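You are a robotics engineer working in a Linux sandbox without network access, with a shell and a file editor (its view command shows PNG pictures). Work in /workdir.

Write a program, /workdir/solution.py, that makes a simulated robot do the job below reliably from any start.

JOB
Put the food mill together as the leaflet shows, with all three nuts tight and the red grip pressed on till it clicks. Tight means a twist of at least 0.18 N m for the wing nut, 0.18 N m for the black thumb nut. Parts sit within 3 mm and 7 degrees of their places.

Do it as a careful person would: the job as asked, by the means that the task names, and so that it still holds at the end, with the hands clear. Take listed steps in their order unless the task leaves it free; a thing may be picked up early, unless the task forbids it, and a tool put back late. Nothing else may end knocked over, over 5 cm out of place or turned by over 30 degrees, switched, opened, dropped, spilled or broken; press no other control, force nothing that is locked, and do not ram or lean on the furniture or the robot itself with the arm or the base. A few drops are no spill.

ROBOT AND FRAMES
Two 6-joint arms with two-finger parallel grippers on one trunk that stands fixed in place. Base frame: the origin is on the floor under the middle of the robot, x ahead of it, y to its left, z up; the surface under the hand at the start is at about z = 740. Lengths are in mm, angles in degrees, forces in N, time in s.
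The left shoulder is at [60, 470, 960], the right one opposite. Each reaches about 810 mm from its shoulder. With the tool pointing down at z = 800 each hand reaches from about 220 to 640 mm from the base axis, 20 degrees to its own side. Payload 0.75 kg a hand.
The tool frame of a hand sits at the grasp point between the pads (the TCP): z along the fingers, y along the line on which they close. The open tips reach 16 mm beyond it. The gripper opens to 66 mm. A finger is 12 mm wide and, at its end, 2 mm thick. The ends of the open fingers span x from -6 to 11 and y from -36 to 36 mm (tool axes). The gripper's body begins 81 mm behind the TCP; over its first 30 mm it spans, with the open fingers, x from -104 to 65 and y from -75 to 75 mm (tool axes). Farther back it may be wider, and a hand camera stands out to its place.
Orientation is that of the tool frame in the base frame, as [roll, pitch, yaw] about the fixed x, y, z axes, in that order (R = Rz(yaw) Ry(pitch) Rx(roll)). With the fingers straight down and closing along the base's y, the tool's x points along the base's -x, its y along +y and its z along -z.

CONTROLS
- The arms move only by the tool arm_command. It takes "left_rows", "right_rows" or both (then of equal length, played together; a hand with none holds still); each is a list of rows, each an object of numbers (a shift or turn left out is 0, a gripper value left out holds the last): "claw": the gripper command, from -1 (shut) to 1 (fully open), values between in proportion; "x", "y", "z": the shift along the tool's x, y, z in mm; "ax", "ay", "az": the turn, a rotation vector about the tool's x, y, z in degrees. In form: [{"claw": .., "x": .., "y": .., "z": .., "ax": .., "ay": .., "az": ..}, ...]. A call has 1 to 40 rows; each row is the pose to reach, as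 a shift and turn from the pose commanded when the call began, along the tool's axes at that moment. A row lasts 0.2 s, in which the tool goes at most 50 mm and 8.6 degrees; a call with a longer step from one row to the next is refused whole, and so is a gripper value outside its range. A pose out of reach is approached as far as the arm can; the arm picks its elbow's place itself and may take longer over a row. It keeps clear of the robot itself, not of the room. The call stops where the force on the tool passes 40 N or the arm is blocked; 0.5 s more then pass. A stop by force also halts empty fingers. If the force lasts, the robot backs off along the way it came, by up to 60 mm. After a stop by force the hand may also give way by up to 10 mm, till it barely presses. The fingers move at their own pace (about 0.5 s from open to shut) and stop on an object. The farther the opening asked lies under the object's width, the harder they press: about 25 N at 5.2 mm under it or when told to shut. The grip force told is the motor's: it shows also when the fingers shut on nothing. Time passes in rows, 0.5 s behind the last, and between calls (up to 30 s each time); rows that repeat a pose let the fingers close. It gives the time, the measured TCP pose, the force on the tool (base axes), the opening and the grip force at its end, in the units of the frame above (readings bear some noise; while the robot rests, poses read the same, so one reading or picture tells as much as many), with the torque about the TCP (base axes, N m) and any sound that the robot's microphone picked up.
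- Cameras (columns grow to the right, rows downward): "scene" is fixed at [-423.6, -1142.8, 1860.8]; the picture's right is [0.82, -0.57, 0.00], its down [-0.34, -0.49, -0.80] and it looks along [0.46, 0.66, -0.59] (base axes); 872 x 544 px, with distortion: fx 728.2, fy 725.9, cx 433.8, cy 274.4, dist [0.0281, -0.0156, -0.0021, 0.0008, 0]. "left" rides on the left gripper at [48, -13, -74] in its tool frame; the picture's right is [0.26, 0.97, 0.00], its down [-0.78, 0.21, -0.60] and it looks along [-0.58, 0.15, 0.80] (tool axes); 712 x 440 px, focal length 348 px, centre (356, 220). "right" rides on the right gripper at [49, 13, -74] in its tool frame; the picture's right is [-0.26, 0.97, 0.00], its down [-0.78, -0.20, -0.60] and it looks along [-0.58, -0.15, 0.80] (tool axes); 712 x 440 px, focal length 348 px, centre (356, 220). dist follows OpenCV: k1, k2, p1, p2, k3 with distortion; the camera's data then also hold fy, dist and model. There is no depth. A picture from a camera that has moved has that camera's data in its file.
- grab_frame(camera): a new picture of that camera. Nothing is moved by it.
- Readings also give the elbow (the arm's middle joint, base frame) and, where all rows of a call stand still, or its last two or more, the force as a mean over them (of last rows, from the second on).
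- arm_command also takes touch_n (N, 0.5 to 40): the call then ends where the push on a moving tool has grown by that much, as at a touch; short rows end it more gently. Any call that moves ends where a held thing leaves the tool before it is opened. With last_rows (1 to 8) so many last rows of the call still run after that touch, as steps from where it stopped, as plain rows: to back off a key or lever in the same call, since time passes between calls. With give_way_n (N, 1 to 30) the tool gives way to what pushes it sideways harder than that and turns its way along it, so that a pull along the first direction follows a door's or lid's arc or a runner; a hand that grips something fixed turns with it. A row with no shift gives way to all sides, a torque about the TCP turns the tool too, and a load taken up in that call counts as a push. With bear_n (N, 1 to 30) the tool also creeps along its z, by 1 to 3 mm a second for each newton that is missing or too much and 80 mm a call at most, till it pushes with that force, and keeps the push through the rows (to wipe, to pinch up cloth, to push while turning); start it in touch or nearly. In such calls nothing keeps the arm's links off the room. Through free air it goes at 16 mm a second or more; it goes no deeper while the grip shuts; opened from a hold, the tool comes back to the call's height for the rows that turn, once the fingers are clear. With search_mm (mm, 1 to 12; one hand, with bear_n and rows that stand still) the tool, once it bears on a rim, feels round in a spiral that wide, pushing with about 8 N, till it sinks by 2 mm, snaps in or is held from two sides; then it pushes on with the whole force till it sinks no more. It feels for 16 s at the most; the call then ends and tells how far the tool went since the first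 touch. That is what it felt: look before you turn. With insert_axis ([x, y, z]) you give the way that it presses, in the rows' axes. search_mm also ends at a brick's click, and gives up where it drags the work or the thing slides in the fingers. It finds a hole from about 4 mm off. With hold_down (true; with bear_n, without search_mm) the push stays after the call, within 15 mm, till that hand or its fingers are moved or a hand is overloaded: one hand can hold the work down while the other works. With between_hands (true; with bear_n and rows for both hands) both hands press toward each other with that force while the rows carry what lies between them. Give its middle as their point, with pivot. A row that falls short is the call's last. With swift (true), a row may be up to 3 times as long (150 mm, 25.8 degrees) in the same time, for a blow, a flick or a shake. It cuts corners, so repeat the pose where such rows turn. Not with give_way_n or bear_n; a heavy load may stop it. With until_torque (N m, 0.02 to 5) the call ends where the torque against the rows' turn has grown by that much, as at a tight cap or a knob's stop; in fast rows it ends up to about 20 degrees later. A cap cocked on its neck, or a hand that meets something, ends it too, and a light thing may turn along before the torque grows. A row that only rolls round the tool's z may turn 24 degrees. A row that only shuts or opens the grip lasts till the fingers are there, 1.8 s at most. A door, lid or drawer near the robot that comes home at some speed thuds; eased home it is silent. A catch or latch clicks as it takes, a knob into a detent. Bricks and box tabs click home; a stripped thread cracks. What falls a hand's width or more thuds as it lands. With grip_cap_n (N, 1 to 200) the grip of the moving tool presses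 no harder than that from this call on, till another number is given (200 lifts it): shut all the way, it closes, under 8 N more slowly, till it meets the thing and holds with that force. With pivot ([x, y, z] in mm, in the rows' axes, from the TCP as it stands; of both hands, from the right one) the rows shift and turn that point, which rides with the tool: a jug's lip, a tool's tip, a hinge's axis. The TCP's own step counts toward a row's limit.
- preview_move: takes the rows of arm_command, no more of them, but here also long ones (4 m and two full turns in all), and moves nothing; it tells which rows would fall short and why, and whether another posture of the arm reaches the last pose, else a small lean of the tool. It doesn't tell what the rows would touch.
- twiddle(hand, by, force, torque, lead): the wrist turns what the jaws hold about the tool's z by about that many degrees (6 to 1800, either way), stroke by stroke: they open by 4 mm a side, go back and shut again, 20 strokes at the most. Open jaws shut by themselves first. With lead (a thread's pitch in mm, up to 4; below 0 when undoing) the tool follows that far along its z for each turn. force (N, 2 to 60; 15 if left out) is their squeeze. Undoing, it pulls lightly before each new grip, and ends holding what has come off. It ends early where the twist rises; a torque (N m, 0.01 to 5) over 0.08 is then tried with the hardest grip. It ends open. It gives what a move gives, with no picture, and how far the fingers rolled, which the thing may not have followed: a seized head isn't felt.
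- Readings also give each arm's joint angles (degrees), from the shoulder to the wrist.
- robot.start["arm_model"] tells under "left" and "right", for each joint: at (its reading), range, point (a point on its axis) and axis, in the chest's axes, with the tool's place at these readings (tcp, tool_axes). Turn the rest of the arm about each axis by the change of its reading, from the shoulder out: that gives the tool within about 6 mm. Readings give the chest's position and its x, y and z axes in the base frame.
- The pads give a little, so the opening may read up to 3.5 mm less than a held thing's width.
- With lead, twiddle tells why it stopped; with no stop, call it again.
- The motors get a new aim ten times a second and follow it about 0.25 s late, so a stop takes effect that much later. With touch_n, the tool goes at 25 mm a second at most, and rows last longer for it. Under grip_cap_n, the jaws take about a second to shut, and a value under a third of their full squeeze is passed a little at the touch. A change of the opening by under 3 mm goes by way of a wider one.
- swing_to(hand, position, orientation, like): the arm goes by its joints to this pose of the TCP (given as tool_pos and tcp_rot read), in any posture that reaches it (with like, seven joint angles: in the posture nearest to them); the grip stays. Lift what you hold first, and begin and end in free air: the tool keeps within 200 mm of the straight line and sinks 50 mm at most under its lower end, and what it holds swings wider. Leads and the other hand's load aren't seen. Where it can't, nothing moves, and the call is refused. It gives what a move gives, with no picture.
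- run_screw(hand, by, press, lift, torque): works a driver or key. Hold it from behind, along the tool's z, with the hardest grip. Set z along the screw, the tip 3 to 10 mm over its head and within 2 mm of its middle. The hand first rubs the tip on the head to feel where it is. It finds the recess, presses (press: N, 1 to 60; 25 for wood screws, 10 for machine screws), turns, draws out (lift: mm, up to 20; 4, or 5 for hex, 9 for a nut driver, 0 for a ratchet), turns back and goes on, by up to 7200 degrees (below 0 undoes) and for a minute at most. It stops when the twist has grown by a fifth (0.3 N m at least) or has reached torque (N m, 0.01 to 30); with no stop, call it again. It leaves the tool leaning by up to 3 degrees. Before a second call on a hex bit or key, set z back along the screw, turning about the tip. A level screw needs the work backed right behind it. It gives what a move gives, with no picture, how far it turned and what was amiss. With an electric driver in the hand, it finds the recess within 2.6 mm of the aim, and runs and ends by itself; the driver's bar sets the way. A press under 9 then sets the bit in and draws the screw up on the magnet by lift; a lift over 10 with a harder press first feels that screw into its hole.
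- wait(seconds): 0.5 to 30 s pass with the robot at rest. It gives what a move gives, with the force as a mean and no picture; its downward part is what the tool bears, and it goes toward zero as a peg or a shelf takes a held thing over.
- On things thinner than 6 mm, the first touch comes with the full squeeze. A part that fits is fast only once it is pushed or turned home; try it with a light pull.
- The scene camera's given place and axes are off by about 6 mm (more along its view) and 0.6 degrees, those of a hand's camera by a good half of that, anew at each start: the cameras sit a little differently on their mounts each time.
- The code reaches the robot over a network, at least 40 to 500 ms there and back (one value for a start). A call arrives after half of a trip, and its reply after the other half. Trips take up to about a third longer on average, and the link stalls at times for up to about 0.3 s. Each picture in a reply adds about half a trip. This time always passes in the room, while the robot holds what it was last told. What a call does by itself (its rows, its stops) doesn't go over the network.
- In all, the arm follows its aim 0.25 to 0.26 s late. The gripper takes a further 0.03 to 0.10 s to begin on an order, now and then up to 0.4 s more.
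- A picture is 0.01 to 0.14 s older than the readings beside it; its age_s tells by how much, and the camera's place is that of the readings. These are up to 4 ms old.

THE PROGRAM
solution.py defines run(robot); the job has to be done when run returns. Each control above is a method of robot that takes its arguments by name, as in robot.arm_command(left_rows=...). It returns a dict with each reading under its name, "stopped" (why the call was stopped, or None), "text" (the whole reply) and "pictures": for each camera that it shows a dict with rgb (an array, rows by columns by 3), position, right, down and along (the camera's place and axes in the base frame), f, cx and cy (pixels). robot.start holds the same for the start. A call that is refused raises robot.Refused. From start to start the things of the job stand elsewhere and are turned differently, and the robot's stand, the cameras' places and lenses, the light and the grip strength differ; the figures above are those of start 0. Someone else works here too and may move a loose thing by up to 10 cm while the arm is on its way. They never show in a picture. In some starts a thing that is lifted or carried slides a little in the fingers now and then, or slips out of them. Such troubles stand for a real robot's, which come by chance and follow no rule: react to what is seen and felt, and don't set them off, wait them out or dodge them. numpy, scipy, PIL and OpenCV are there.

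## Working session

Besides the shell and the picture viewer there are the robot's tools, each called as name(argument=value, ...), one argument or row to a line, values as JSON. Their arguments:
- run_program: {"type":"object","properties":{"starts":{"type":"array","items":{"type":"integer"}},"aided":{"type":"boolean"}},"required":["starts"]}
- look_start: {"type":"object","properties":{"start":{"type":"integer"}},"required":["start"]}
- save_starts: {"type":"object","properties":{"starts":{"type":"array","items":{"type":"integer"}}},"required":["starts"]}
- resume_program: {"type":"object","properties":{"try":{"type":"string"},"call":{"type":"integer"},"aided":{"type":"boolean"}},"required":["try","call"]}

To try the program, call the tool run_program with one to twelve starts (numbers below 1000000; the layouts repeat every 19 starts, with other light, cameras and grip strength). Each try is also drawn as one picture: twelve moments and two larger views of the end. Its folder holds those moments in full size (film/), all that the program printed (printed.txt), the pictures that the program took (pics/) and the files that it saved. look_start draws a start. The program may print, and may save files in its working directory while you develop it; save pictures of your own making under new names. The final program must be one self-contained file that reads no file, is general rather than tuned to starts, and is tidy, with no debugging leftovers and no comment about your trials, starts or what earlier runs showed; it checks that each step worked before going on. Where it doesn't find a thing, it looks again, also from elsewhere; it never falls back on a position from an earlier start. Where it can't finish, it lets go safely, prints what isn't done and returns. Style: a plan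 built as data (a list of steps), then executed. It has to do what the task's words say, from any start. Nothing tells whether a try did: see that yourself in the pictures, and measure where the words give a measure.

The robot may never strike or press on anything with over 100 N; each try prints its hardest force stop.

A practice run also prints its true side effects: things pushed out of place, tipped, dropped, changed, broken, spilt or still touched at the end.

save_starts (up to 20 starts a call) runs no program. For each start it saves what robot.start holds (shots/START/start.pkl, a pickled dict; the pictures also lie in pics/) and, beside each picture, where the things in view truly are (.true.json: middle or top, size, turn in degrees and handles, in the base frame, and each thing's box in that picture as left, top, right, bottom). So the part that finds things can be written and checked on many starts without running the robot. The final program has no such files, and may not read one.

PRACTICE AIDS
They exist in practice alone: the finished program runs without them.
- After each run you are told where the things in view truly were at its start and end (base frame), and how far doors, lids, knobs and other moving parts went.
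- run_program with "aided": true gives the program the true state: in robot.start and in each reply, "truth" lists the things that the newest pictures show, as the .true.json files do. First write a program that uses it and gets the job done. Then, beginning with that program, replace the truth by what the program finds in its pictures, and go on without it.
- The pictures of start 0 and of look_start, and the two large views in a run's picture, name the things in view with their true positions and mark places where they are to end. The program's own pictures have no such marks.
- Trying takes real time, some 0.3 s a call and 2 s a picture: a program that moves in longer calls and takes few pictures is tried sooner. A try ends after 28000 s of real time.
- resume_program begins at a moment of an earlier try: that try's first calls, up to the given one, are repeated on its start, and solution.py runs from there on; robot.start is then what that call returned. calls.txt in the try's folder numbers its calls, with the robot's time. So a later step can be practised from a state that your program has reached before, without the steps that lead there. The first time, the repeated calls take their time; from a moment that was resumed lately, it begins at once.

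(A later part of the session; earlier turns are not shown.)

resume_program(
  try="017_start0",
  call=360,
  aided=true,
)

```text
start 0: the program ran to its end; ended at 685 s after 98 calls; force stops 0; side effects: none; picture: runs/018_start0/film.png
truly, at the start (base frame, mm): food mill hopper middle [420.0, 100.0, 806.0], turned -93.0 degrees; sieve disc middle [290.0, 323.0, 758.0], turned 27.0 degrees; mill paddle middle [465.0, 413.0, 800.0], turned 11.0 degrees; spacer sleeve middle [352.0, 427.0, 770.0], turned 28.0 degrees; bridge bar middle [334.0, -300.0, 751.0], turned -55.0 degrees; mill crank middle [332.0, -114.0, 761.0], turned 148.0 degrees; wing nut middle [564.0, -270.0, 749.0], turned 145.0 degrees; wing nut middle [265.0, -67.0, 757.0], turned 90.0 degrees; black thumb nut middle [452.0, -165.0, 757.0], turned 29.0 degrees; red crank grip middle [537.0, -69.0, 768.0], turned 115.0 degrees; blue drying board middle [398.0, -163.0, 744.0], turned -89.0 degrees; blue drying board middle [406.0, 370.0, 753.0], turned -90.0 degrees; mill leaflet middle [732.0, 44.0, 873.0], turned -91.0 degrees
truly, at the end (base frame, mm): food mill hopper middle [421.0, 99.0, 806.0], turned -94.0 degrees; sieve disc middle [382.0, 101.0, 794.0], turned 10.0 degrees; mill paddle middle [383.0, 102.0, 838.0], turned -31.0 degrees; spacer sleeve middle [383.0, 102.0, 830.0], turned -14.0 degrees; bridge bar middle [382.0, 102.0, 856.0], turned 85.0 degrees; mill crank middle [355.0, 99.0, 811.0], turned -80.0 degrees; wing nut middle [564.0, -270.0, 749.0], turned 145.0 degrees; red crank grip middle [538.0, -69.0, 768.0], turned 115.0 degrees; blue drying board middle [406.0, 370.0, 753.0], turned -90.0 degrees; blue drying board middle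 [398.0, -162.0, 744.0], turned -89.0 degrees
hopper {'hopper': 0.71, 'paddle': 0.58, 'bar': 0.76}
hopper {'hopper': 0.73, 'paddle': 0.65, 'bar': 0.77}
paddle in hopper [ 0.56 -0.84 46.25] tilt 0.5 yaw -24.1
bar in hopper [  0.1    0.24 111.77] tilt 0.3 yaw 89.9
[381.57 102.24 740.92] -4.36592180977693 [([383.0, 101.0, 838.0], -32.0, 0, [787.0, 889.0])]
crank {'crank': 0.83}
crank {'crank': 0.87}
settle False
shut 590.2 [ 359.86 -126.82  775.19] tilt 24.8 lag [-1.16 -1.27 -3.43] F [-5. -8.  2.] Tz 0.17 open 19.5 24.9 None []
lifted 592.4 [ 362.87 -121.52  824.01] tilt 24.9 lag [0.27 2.18 8.65] F [ 0.6  1.3 -7.5] Tz 0.13 open 19.5 24.9 None []
held {'crank': 0.23}
in hand moved [-0.24  0.13  0.18] [ 0.68 -0.18 -0.8 ] rel [ 7.91 -4.04 24.15] [  -2.11  -24.69 -179.39]
over {'crank': 0.21, 'hopper': 0.67, 'paddle': 0.31, 'bar': 0.68}
 604.2 [376.82 103.96 939.8 ] tilt 26.5 lag [ 0.28  0.18 10.47] F [11.1 18.   1.3] Tz 0.01 open 19.5 25.1 None []
over {'crank': 0.2, 'paddle': 0.56, 'bar': 0.66}
crank in hopper [  0.95   2.81 152.86] tilt 1.7 yaw -112.9
saved s9.pkl call 402
crank in hopper [  2.09   5.08 148.77] tilt 1.8 yaw -113.3
   [ 2.1  4.1 26. ] ex3.5 F[3. 5. 2.]
   [ 2.6  5.  25.5] ex6.0 F[3. 6. 2.]
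crank in hopper [  2.02   4.91 148.77] tilt 1.8 yaw -113.3
[([367.0, 78.0, 900.0], -116.0, 2, [887.0, 914.0]), ([538.0, -69.0, 768.0], 115.0, 0, [749.0, 787.0])] [([383.0, 101.0, 838.0], -32.0, 0, [787.0, 889.0])]
placed {'crank': 0.04, 'hopper': 0.72, 'paddle': 0.09}
crank in hopper [  1.89   4.94 148.71] tilt 1.8 yaw -113.2
[([355.0, 99.0, 811.0], -80.0, 100, [795.0, 826.0]), ([538.0, -69.0, 768.0], 115.0, 0, [749.0, 787.0])]
thumb {'thumb': 0.74}
thumb {'thumb': 0.63}
settle False
shut 659.7 [ 459.76 -161.52  775.38] tilt 0.8 lag [-2.26 -3.14 -1.43] F [-3.5 -2.3  0.1] Tz -0.04 open 24.3 25.1 None []
lifted 662.1 [ 465.07 -156.2   823.82] tilt 2.0 lag [ 1.54 -0.52 13.31] F [ 1.3 -0.1 -6. ] Tz 0.01 open 24.3 25.1 None []
held {'thumb': 0.32}
in hand moved [-0.   -0.99  0.03] [-0.48 -0.44  0.04] rel [ 8.33  0.74 26.  ] [ 0.14  0.64 40.4 ]
   [ 3.9  4.2 19. ] ex2.5 F[-1. -3. -1.]
   [ 4.3  4.9 19.1] ex5.6 F[-2. -4.  2.]
relay {'thumb': 0.34}
saved s10.pkl call 458
```

```bash
cd /workdir && head -14 runs/018_start0/printed.txt
```

```text
hopper {'hopper': 0.71, 'paddle': 0.58, 'bar': 0.76}
hopper {'hopper': 0.73, 'paddle': 0.65, 'bar': 0.77}
paddle in hopper [ 0.56 -0.84 46.25] tilt 0.5 yaw -24.1
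bar in hopper [  0.1    0.24 111.77] tilt 0.3 yaw 89.9
[381.57 102.24 740.92] -4.36592180977693 [([383.0, 101.0, 838.0], -32.0, 0, [787.0, 889.0])]
crank {'crank': 0.83}
crank {'crank': 0.87}
settle False
shut 590.2 [ 359.86 -126.82  775.19] tilt 24.8 lag [-1.16 -1.27 -3.43] F [-5. -8.  2.] Tz 0.17 open 19.5 24.9 None []
lifted 592.4 [ 362.87 -121.52  824.01] tilt 24.9 lag [0.27 2.18 8.65] F [ 0.6  1.3 -7.5] Tz 0.13 open 19.5 24.9 None []
held {'crank': 0.23}
in hand moved [-0.24  0.13  0.18] [ 0.68 -0.18 -0.8 ] rel [ 7.91 -4.04 24.15] [  -2.11  -24.69 -179.39]
over {'crank': 0.21, 'hopper': 0.67, 'paddle': 0.31, 'bar': 0.68}
 604.2 [376.82 103.96 939.8 ] tilt 26.5 lag [ 0.28  0.18 10.47] F [11.1 18.   1.3] Tz 0.01 open 19.5 25.1 None []
```

View /tmp/a.png

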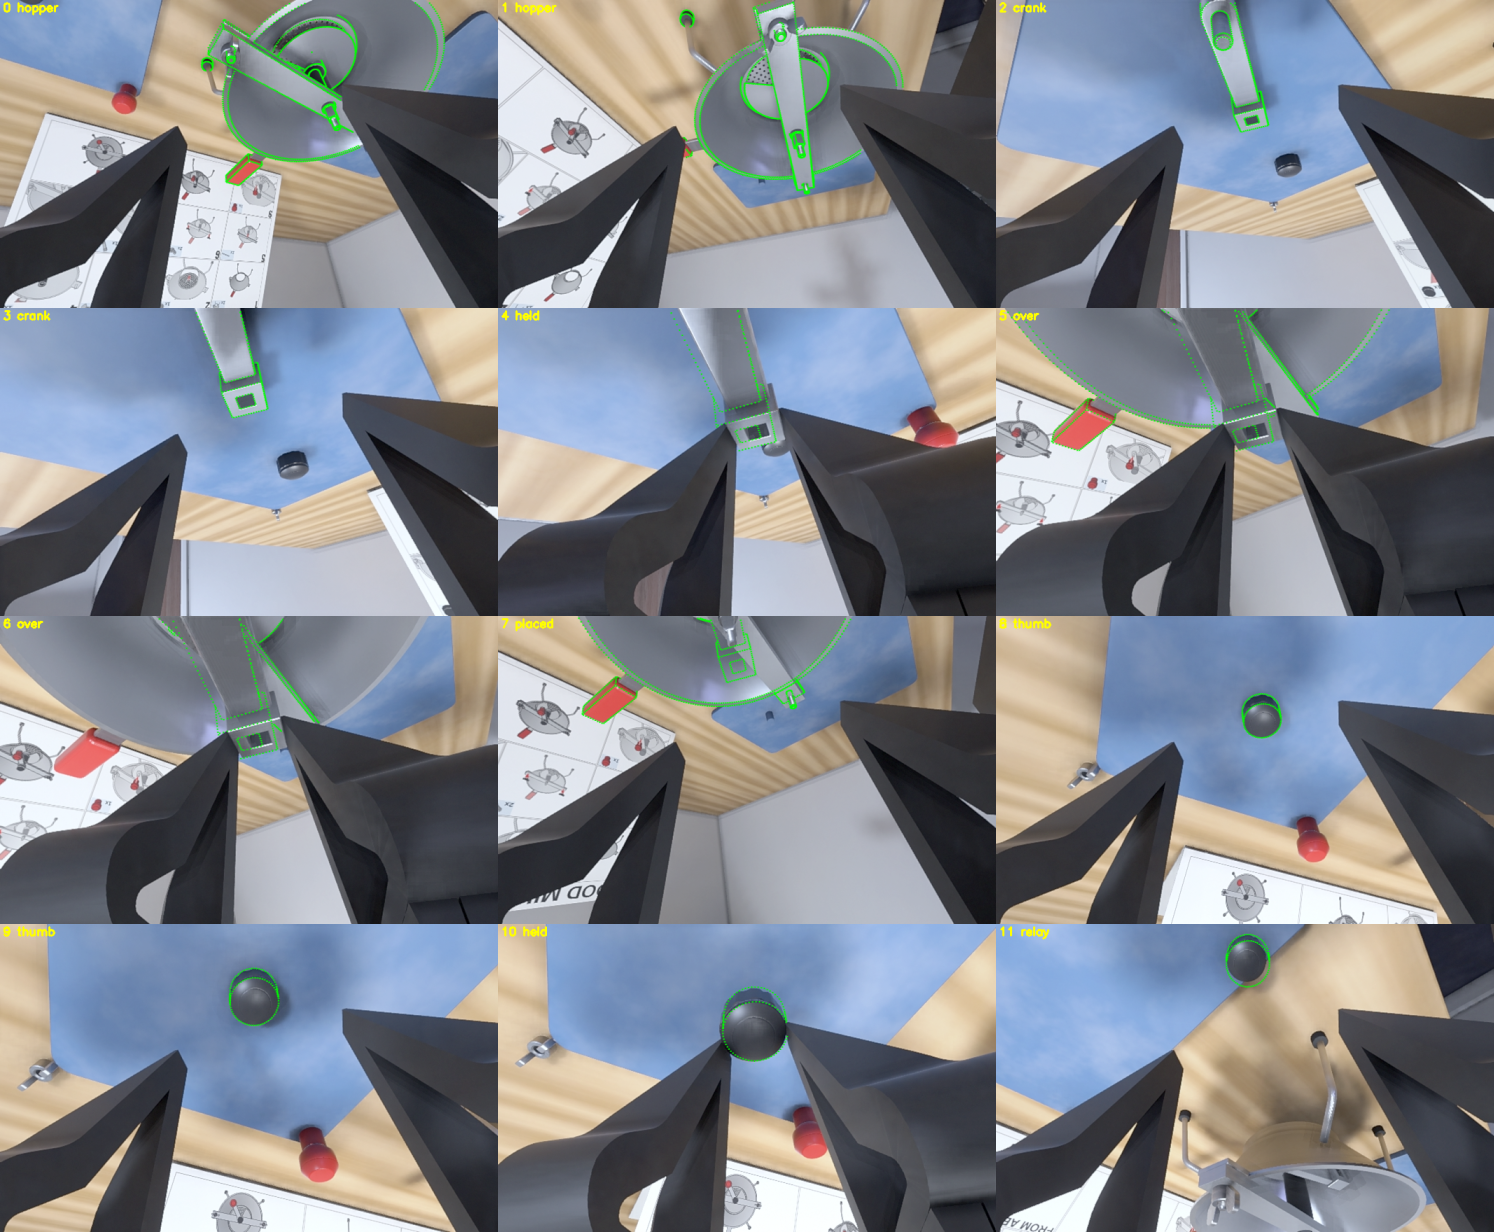

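```bash
cd /workdir && ls -la . src dev && wc -l src/*.py dev/*.py
```

```text
.:
total 40
drwxr-xr-x  8 agent agent 4096 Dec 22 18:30 .
drwxr-xr-x 22 root  root  4096 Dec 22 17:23 ..
drwxr-xr-x  3 agent agent 4096 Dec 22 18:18 dev
drwxr-xr-x  2 agent agent 4096 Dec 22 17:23 pics
drwxr-xr-x 20 agent agent 4096 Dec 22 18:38 runs
drwxr-xr-x 21 agent agent 4096 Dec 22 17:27 shots
-rw-r--r--  1 agent agent 1706 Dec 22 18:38 solution.py
drwxr-xr-x  2 agent agent 4096 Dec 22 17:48 src
drwxr-xr-x  3 agent agent 4096 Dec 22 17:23 start0

dev:
total 156
drwxr-xr-x 3 agent agent  4096 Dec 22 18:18 .
drwxr-xr-x 8 agent agent  4096 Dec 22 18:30 ..
drwxr-xr-x 2 agent agent  4096 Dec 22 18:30 __pycache__
-rw-r--r-- 1 agent agent  2682 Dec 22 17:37 ba.py
-rw-r--r-- 1 agent agent  1674 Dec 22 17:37 ba1.py
-rw-r--r-- 1 agent agent  1870 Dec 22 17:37 ba2.py
-rw-r--r-- 1 agent agent 33307 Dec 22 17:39 ba3.pkl
-rw-r--r-- 1 agent agent  1014 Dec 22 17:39 ba3.py
-rw-r--r-- 1 agent agent 21081 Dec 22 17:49 cal0.pkl
-rw-r--r-- 1 agent agent  2429 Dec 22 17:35 calib0.py
-rw-r--r-- 1 agent agent  1948 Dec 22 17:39 err.py
-rw-r--r-- 1 agent agent  6745 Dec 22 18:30 exp.py
-rw-r--r-- 1 agent agent  2654 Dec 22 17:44 fing.py
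-rw-r--r-- 1 agent agent   832 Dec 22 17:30 kin.py
-rw-r--r-- 1 agent agent  3741 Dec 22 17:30 lib.py
-rw-r--r-- 1 agent agent   951 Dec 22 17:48 load.py
-rw-r--r-- 1 agent agent  3399 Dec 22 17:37 models.py
-rw-r--r-- 1 agent agent   631 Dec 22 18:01 plot.py
-rw-r--r-- 1 agent agent   577 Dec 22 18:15 reg.py
-rw-r--r-- 1 agent agent  1231 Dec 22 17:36 rough.py
-rw-r--r-- 1 agent agent  1472 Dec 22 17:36 seed.py
-rw-r--r-- 1 agent agent   662 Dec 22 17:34 sheet.py
-rw-r--r-- 1 agent agent  1956 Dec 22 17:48 t1.py
-rw-r--r-- 1 agent agent  5618 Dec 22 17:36 vis.py

src:
total 52
drwxr-xr-x 2 agent agent  4096 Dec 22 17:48 .
drwxr-xr-x 8 agent agent  4096 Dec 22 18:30 ..
-rw-r--r-- 1 agent agent  5050 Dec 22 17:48 a_geometry.py
-rw-r--r-- 1 agent agent  9529 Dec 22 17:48 b_shapes.py
-rw-r--r-- 1 agent agent 15939 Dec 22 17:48 c_vision.py
-rw-r--r-- 1 agent agent  7735 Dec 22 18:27 d_arm.py
  157 src/a_geometry.py
  185 src/b_shapes.py
  304 src/c_vision.py
  174 src/d_arm.py
   40 dev/ba.py
   26 dev/ba1.py
   37 dev/ba2.py
   19 dev/ba3.py
   42 dev/calib0.py
   31 dev/err.py
  110 dev/exp.py
   37 dev/fing.py
   16 dev/kin.py
   68 dev/lib.py
   15 dev/load.py
   36 dev/models.py
   13 dev/plot.py
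   10 dev/reg.py
   18 dev/rough.py
   29 dev/seed.py
   11 dev/sheet.py
   31 dev/t1.py
   81 dev/vis.py
 1490 total
```

```bash
cd /workdir && cat src/a_geometry.py src/b_shapes.py
```

```text
"""Puts the food mill together.

The parts are found by fitting their outlines to the pictures of the two hand cameras. The same
fits calibrate the arms, whose readings are some degrees off. PLAN, at the end, lists the steps.
"""
from collections import namedtuple
from dataclasses import dataclass

import cv2
import numpy as np
from scipy.spatial import ConvexHull
from scipy.spatial.transform import Rotation

TABLE_Z = 740.0
SIDES = {"left": 1, "right": -1}
X, Y, Z = np.eye(3)


class Trouble(Exception):
    """A step, or one attempt at it, did not work."""


# ---------------------------------------------------------------- poses (4 x 4 matrices; mm)

def unit(v):
    return v / np.maximum(np.linalg.norm(v, axis=-1, keepdims=True), 1e-12)


def rotation(vector):
    return cv2.Rodrigues(np.asarray(vector, float))[0]


def rotation_vector(matrix):
    return Rotation.from_matrix(matrix[:3, :3]).as_rotvec()


def frame(place=(0, 0, 0), axes=None):
    pose = np.eye(4)
    pose[:3, 3] = place
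    if axes is not None:
        pose[:3, :3] = axes
    return pose


def shift(x=0.0, y=0.0, z=0.0):
    return frame((x, y, z))


def turn(axis, degrees):
    return frame(axes=rotation(axis * np.radians(degrees)))


def inverse(pose):
    return frame(-pose[:3, :3].T @ pose[:3, 3], pose[:3, :3].T)


def apply(pose, points):
    return np.asarray(points, float) @ pose[:3, :3].T + pose[:3, 3]


def nudged(pose, step):
    """The pose shifted by step[:3] and turned about its own origin by step[3:] (outer axes)."""
    return frame(pose[:3, 3] + step[:3], rotation(step[3:]) @ pose[:3, :3])


def difference(pose, start):
    return np.r_[pose[:3, 3] - start[:3, 3], rotation_vector(pose[:3, :3] @ start[:3, :3].T)]


def lever(arm):
    """Carries a small shift and turn over to a point that lies `arm` farther on."""
    matrix = np.eye(6)
    matrix[:3, 3:] = np.cross(arm, np.eye(3))
    return matrix


def spread(mm, degrees):
    return np.r_[np.broadcast_to(mm, 3), np.radians(np.broadcast_to(degrees, 3))]


def angle_between(a, b):
    return np.degrees(np.arccos(np.clip(unit(a) @ unit(b), -1, 1)))


def tilt(pose):
    return angle_between(pose[:3, 2], Z)


def heading(vector):
    return np.degrees(np.arctan2(vector[1], vector[0]))


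def wrapped(degrees, period=360):
    return (degrees + period / 2) % period - period / 2


def levelled(pose):
    """The pose stood upright by the shortest turn."""
    axis = unit(np.cross(pose[:3, 2], Z) + 1e-9 * X)
    return nudged(pose, np.r_[0, 0, 0, axis * np.radians(tilt(pose))])


DOWN = turn(Y, 180)


def pointing(yaw, pitch=0.0):
    """Tool axes: fingers down, then leaning by pitch towards yaw, with the camera behind them."""
    return turn(Z, yaw) @ turn(Y, -pitch) @ DOWN


# ---------------------------------------------------------------- the arms' kinematics

ELBOW_OFFSET, UPPER_ARM, FOREARM, HAND = 59.55, 300.0, 300.0, 199.8
JOINT_RANGE = np.radians([[-170, 170], [-100, 67], [24, 172], [-170, 170], [12, 121], [-171, 171]])


def shoulder(side):
    return np.array([60.0, 470.0 * side, 960.0])


def forward(side, q):
    """The tool's pose, and a point on and the axis of each joint."""
    links = ((0, 0, 0), (0, 0, 0), (ELBOW_OFFSET, 0, UPPER_ARM), (0, 0, 0), (0, 0, FOREARM), (0, 0, 0))
    place, axes, points, directions = shoulder(side), np.eye(3), [], []
    for link, axis, angle in zip(links, (-side * Z, Y, Y, -side * Z, Y, -side * Z), q):
        place = place + axes @ link
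        points.append(place)
        directions.append(axes @ axis)
        axes = axes @ rotation(axis * angle)
    return frame(place + HAND * axes[:, 2], axes), np.array(points), np.array(directions)


def backward(side, tool):
    """Joint angles for a pose of the tool (elbow up), or for the nearest that the arm reaches."""
    wrist = tool[:3, 3] - HAND * tool[:3, 2] - shoulder(side)
    upper = np.hypot(ELBOW_OFFSET, UPPER_ARM)
    crook = np.arctan2(ELBOW_OFFSET, UPPER_ARM)
    bend = np.arccos(np.clip((wrist @ wrist - upper ** 2 - FOREARM ** 2) / (2 * upper * FOREARM), -1, 1))
    swing = np.arctan2(wrist[1], wrist[0])
    lean = (np.arctan2(np.hypot(*wrist[:2]), wrist[2])
            - np.arctan2(FOREARM * np.sin(bend), upper + FOREARM * np.cos(bend)))
    rest = (rotation(Z * swing) @ rotation(Y * (lean + bend))).T @ tool[:3, :3]
    return np.array([-side * swing, lean - crook, bend + crook, -side * np.arctan2(rest[1, 2], rest[0, 2]),
                     np.arccos(np.clip(rest[2, 2], -1, 1)), -side * np.arctan2(rest[2, 1], -rest[2, 0])])


def jacobian(place, points, directions):
    return np.vstack([np.cross(directions, place - points).T, directions.T])


def weight_torques(tool, points, directions):
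    """Roughly what the arm's own weight asks of each joint (N m)."""
    masses = ((2, 0.8, (points[1] + points[2]) / 2), (3, 0.8, (points[2] + points[4]) / 2),
              (6, 1.0, points[4] + 80 * tool[:3, 2]))
    return sum((np.arange(6) < upto) * -9.81e-3 * kg * jacobian(at, points, directions)[2] for upto, kg, at in masses)


# ---------------------------------------------------------------- shapes

def ring(radius, z, count=32, at=(0, 0)):
    angles = (np.arange(count) + 0.5) * 2 * np.pi / count
    radius *= 1 + np.pi ** 2 / (3 * count ** 2)
    return np.c_[at[0] + radius * np.cos(angles), at[1] + radius * np.sin(angles), np.full(count, float(z))]


def lathe(*profile, count=24, at=(0, 0)):
    return np.vstack([ring(radius, z, count, at) for radius, z in profile])


def prism(corners, low, high):
    return np.array([(x, y, z) for z in (low, high) for x, y in corners], float)


def block(x0, x1, y0, y1, z0, z1):
    return prism([(x0, y0), (x1, y0), (x1, y1), (x0, y1)], z0, z1)


def arc(x, y, radius, start, end, count):
    return [(x + radius * np.cos(a), y + radius * np.sin(a)) for a in np.radians(np.linspace(start, end, count))]


def rod(start, end, radius):
    start, end = np.array(start, float), np.array(end, float)
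    across = np.linalg.svd([end - start])[2][1:]
    rim = ring(radius, 0, 8)[:, :2] @ across
    return np.vstack([start + rim, end + rim])


def closed(points):
    return np.vstack([points, points[:1]])


Solid = namedtuple("Solid", "corners planes middle radius")


class Shape:
    """Convex solids, with points along their edges and along lines on their upper faces.

    `masses` hide and collide like the solids but have no edges worth fitting.
    """

    def __init__(self, solids=(), lines=(), masses=(), spacing=1.5):
        self.solids, edges = [], []
        for number, corners in enumerate([*solids, *masses]):
            hull = ConvexHull(corners)
            planes, middle = hull.equations, corners.mean(0)
            distinct = np.unique(planes.round(4) + 0.0, axis=0, return_index=True)[1]
            self.solids.append(Solid(corners, planes[distinct], middle, np.linalg.norm(corners - middle, axis=1).max()))
            for face, neighbours in enumerate(hull.neighbors):
                for corner, other in enumerate(neighbours):
                    if other > face and planes[face, :3] @ planes[other, :3] < 0.9999:
                        ends = corners[np.delete(hull.simplices[face], corner)]
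                        edges.append([*ends.ravel(), *planes[face, :3], *planes[other, :3], number < len(solids)])
        edges += [[*a, *b, *Z, *Z, 2] for line in lines for a, b in zip(line[:-1], line[1:])]
        edges = np.array(edges, float)
        counts = np.ceil(np.linalg.norm(edges[:, 3:6] - edges[:, :3], axis=1) / spacing).astype(int)
        rows = np.repeat(edges, counts, axis=0)
        steps = (rows[:, 3:6] - rows[:, :3]) / np.repeat(counts, counts)[:, None]
        points = rows[:, :3] + steps * (np.concatenate([np.arange(n) for n in counts]) + 0.5)[:, None]
        self.cloud = points[np.unique(np.round(points / (2 * spacing)), axis=0, return_index=True)[1]]
        self.corners = np.vstack([solid.corners for solid in self.solids])
        self.middle = (self.corners.min(0) + self.corners.max(0)) / 2
        self.radius = np.linalg.norm(self.corners - self.middle, axis=1).max()
        drawn = rows[:, 12] > 0
        self.points, self.steps, self.faces = points[drawn], steps[drawn], (rows[drawn, 6:9], rows[drawn, 9:12])
        self.sharp = ((self.faces[0] * self.faces[1]).sum(1) < 0.8) | (rows[drawn, 12] == 2)

    def hides(self, points, eye, margin):
        """Which of the points the shape, grown by margin, hides from the eye."""
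        rays = eye - points
        lengths = (rays * rays).sum(1)
        hidden = np.zeros(len(points), bool)

        def passing(middle, radius):
            along = np.clip(((middle - points) * rays).sum(1) / lengths, 0, 1)
            return np.linalg.norm(points + along[:, None] * rays - middle, axis=1) < radius + max(margin, 0)

        if not passing(self.middle, self.radius).any():
            return hidden
        for solid in self.solids:
            near = np.flatnonzero(~hidden & passing(solid.middle, solid.radius))
            if len(near):
                slope = rays[near] @ solid.planes[:, :3].T + 1e-9
                cut = (margin - points[near] @ solid.planes[:, :3].T - solid.planes[:, 3]) / slope
                hidden[near] = np.where(slope < 0, cut, 0).max(1).clip(0) < np.where(slope > 0, cut, 1).min(1).clip(None, 1)
        return hidden

    def visible(self, eye):
        """The edge points that show from the eye."""
        front, back = (((eye - self.points) * face).sum(1) > 0 for face in self.faces)
        shown = np.flatnonzero((front != back) | (front & self.sharp))
        return shown[~self.hides(self.points[shown], eye, -0.25)]

    def gap(self, points, most):
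        """How near the points come to the shape; `most` if they stay farther off."""
        points = points[np.linalg.norm(points - self.middle, axis=1) < self.radius + most]
        for solid in self.solids if len(points) else ():
            near = points[np.linalg.norm(points - solid.middle, axis=1) < solid.radius + max(most, 0)]
            if len(near):
                most = min(most, (near @ solid.planes[:, :3].T + solid.planes[:, 3]).max(1).min())
        return most


LEDGE_Z, RIM_Z, STUD_Y, STUD_TOP = 44.0, 112.0, 106.0, 132.0
BOARD_TOP, CRANK_ARM = 9.0, 68.0


def hopper_shape():
    """Its origin is on the table under its axis; x runs along the handle."""
    solids, masses = [block(117, 173.5, -10.3, 10.3, 99, 110)], [block(95, 117, -7, 7, 102, 107)]
    for s in (-1, 1):
        solids += [block(-12.6, 12.6, s * 97.5, s * 118, 108.8, RIM_Z),
                   lathe((2.8, RIM_Z), (2.8, STUD_TOP - 0.8), (2.1, STUD_TOP), count=16, at=(0, s * STUD_Y))]
    for way in np.array([(1, 1), (1, -1), (-1, 1), (-1, -1)]):
        solids.append(lathe((6.7, 0), (6.7, 8.7), count=16, at=85 * way))
        masses += [rod((*way * 85, 9), (*way * 80, 58), 3), rod((*way * 80, 58), (*way * 58, 86), 3)]
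    wall = ((94, RIM_Z - 0.5), (97.5, RIM_Z - 0.5), (52.3, 48), (55, 42))
    masses += [np.array([(r * np.cos(a), r * np.sin(a), z) for a in np.radians([k, k + 15]) for r, z in wall])
               for k in range(0, 360, 15)]
    lines = [ring(98, RIM_Z, 128), ring(93.3, RIM_Z, 128), ring(51.3, LEDGE_Z, 64), ring(44.8, LEDGE_Z, 64)]
    return Shape(solids, [closed(line) for line in lines], masses, spacing=2.5)


def paddle_shape():
    rim = np.c_[arc(0, 0, 46.2, 0, 302, 49), np.linspace(1, 20.5, 49)]
    inner = rim * (0.27, 0.27, 1)
    blade = [np.vstack([piece - (0, 0, drop) for piece in (rim[k:k + 5], inner[k:k + 5]) for drop in (0.7, 2.2)])
             for k in range(0, 48, 4)]
    return Shape([lathe((12, 0), (12, 22.3)), lathe((5.8, 22.3), (5.8, 77)), block(-3.9, 3.9, -3.9, 3.9, 77, 90),
                  lathe((2.8, 90), (2.8, 101.2), (2, 102), count=16)], [np.vstack([inner[0], rim, inner[-1]])], blade)


def wing_nut_shape():
    wing = ((7.4, 0.8), (14.9, 7.2), (16, 9.6), (15.2, 16.3), (9.2, 16.8), (5.1, 8.8))
    wings = [np.array([(s * x, y, z) for x, z in wing for y in (-1.85, 1.85)]) for s in (-1, 1)]
    return Shape([lathe((6.8, 0), (7, 8.3))] + wings, [closed(ring(3.3, 8.3, 16))], spacing=1)


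def leaflet_shape():
    """Its origin is the middle of its lower edge; it leans back along x."""
    sheet = apply(turn(Y, 26), block(0, 2, -210, 210, 0, 295))
    return Shape([sheet], masses=[np.vstack([sheet * (1, 0.7, 0.95) + (2, 0, 0), block(8, 193, -147, 147, 0, 2)])], spacing=8)


def finger_shape(side):
    """One finger of a shut hand, in the tool frame."""
    def section(z, x0, x1, y0, y1):
        return [(x, side * y, z) for x in (x0, x1) for y in (y0, y1)]

    tip, middle = section(16, -2.5, 7.6, 0.4, 1.4), section(-16, -13.5, 14, 2.2, 14.8)
    knee, root = section(-36, -20.4, 18, 3.2, 23), section(-62, -27, 27, 3, 27)
    return Shape([np.array(tip + middle)], masses=[np.array(middle + knee), np.array(knee + root + section(-48, -27, 27, 3, 27))],
                 spacing=1.5)


SHAPES = {
    "board": Shape([prism(arc(91.5, 141.5, 13.5, 0, 90, 5) + arc(-91.5, 141.5, 13.5, 90, 180, 5)
                          + arc(-91.5, -141.5, 13.5, 180, 270, 5) + arc(91.5, -141.5, 13.5, 270, 360, 5), 0, BOARD_TOP)],
                   spacing=5),
    "leaflet": leaflet_shape(),
    "hopper": hopper_shape(),
    "disc": Shape([lathe((50.1, 0), (50.1, 3.2), count=64), lathe((6.9, 3.2), (6.9, 18.2), (5.9, 19.2))]),
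    "paddle": paddle_shape(),
    "sleeve": Shape([lathe((10.8, 0), (10.8, 42), count=32)], [closed(ring(6.5, 42))]),
    "bar": Shape([block(-118.2, 118.2, -11.1, 11.1, 0, 7.8)],
                 [closed(ring(6.5, 7.8))] + [closed(ring(3.5, 7.8, 16, (x, 0))) for x in (-STUD_Y, STUD_Y)]),
    "wing nut": wing_nut_shape(),
    "crank": Shape([block(-9.9, 9.9, -9.9, 9.9, 0, 14.2), prism([(9.9, 7.8), (9.9, -7.8)] + arc(69, 0, 7.8, -90, 90, 9), 0, 8.3),
                    lathe((3.85, 8.3), (3.85, 23.4), (2.9, 24.4), count=16, at=(CRANK_ARM, 0))],
                   [closed(block(-4.35, 4.35, -4.35, 4.35, 0, 14.2)[4:])]),
    "thumb nut": Shape([lathe((12.9, 0), (12.2, 14.5), (8.6, 16.9), count=32)]),
    "grip": Shape([lathe((9.5, 0), (9.5, 16.8)), lathe((9.5, 16.8), (13.3, 23.6), (13.6, 31), (8.9, 38.2), count=32)]),
}
FINGERS = {side: finger_shape(side) for side in (-1, 1)}
PALM = Shape(masses=[block(-27, 27, -76, 76, -125, -81), block(-27, 27, -40, 40, -200, -125), block(-105, -27, -26, 26, -165, -81),
                     block(27, 66, -26, 26, -110, -62)], spacing=5)


def fingers(tool, opening):
    return [(FINGERS[side], tool @ shift(y=side * opening / 2)) for side in (-1, 1)]
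```

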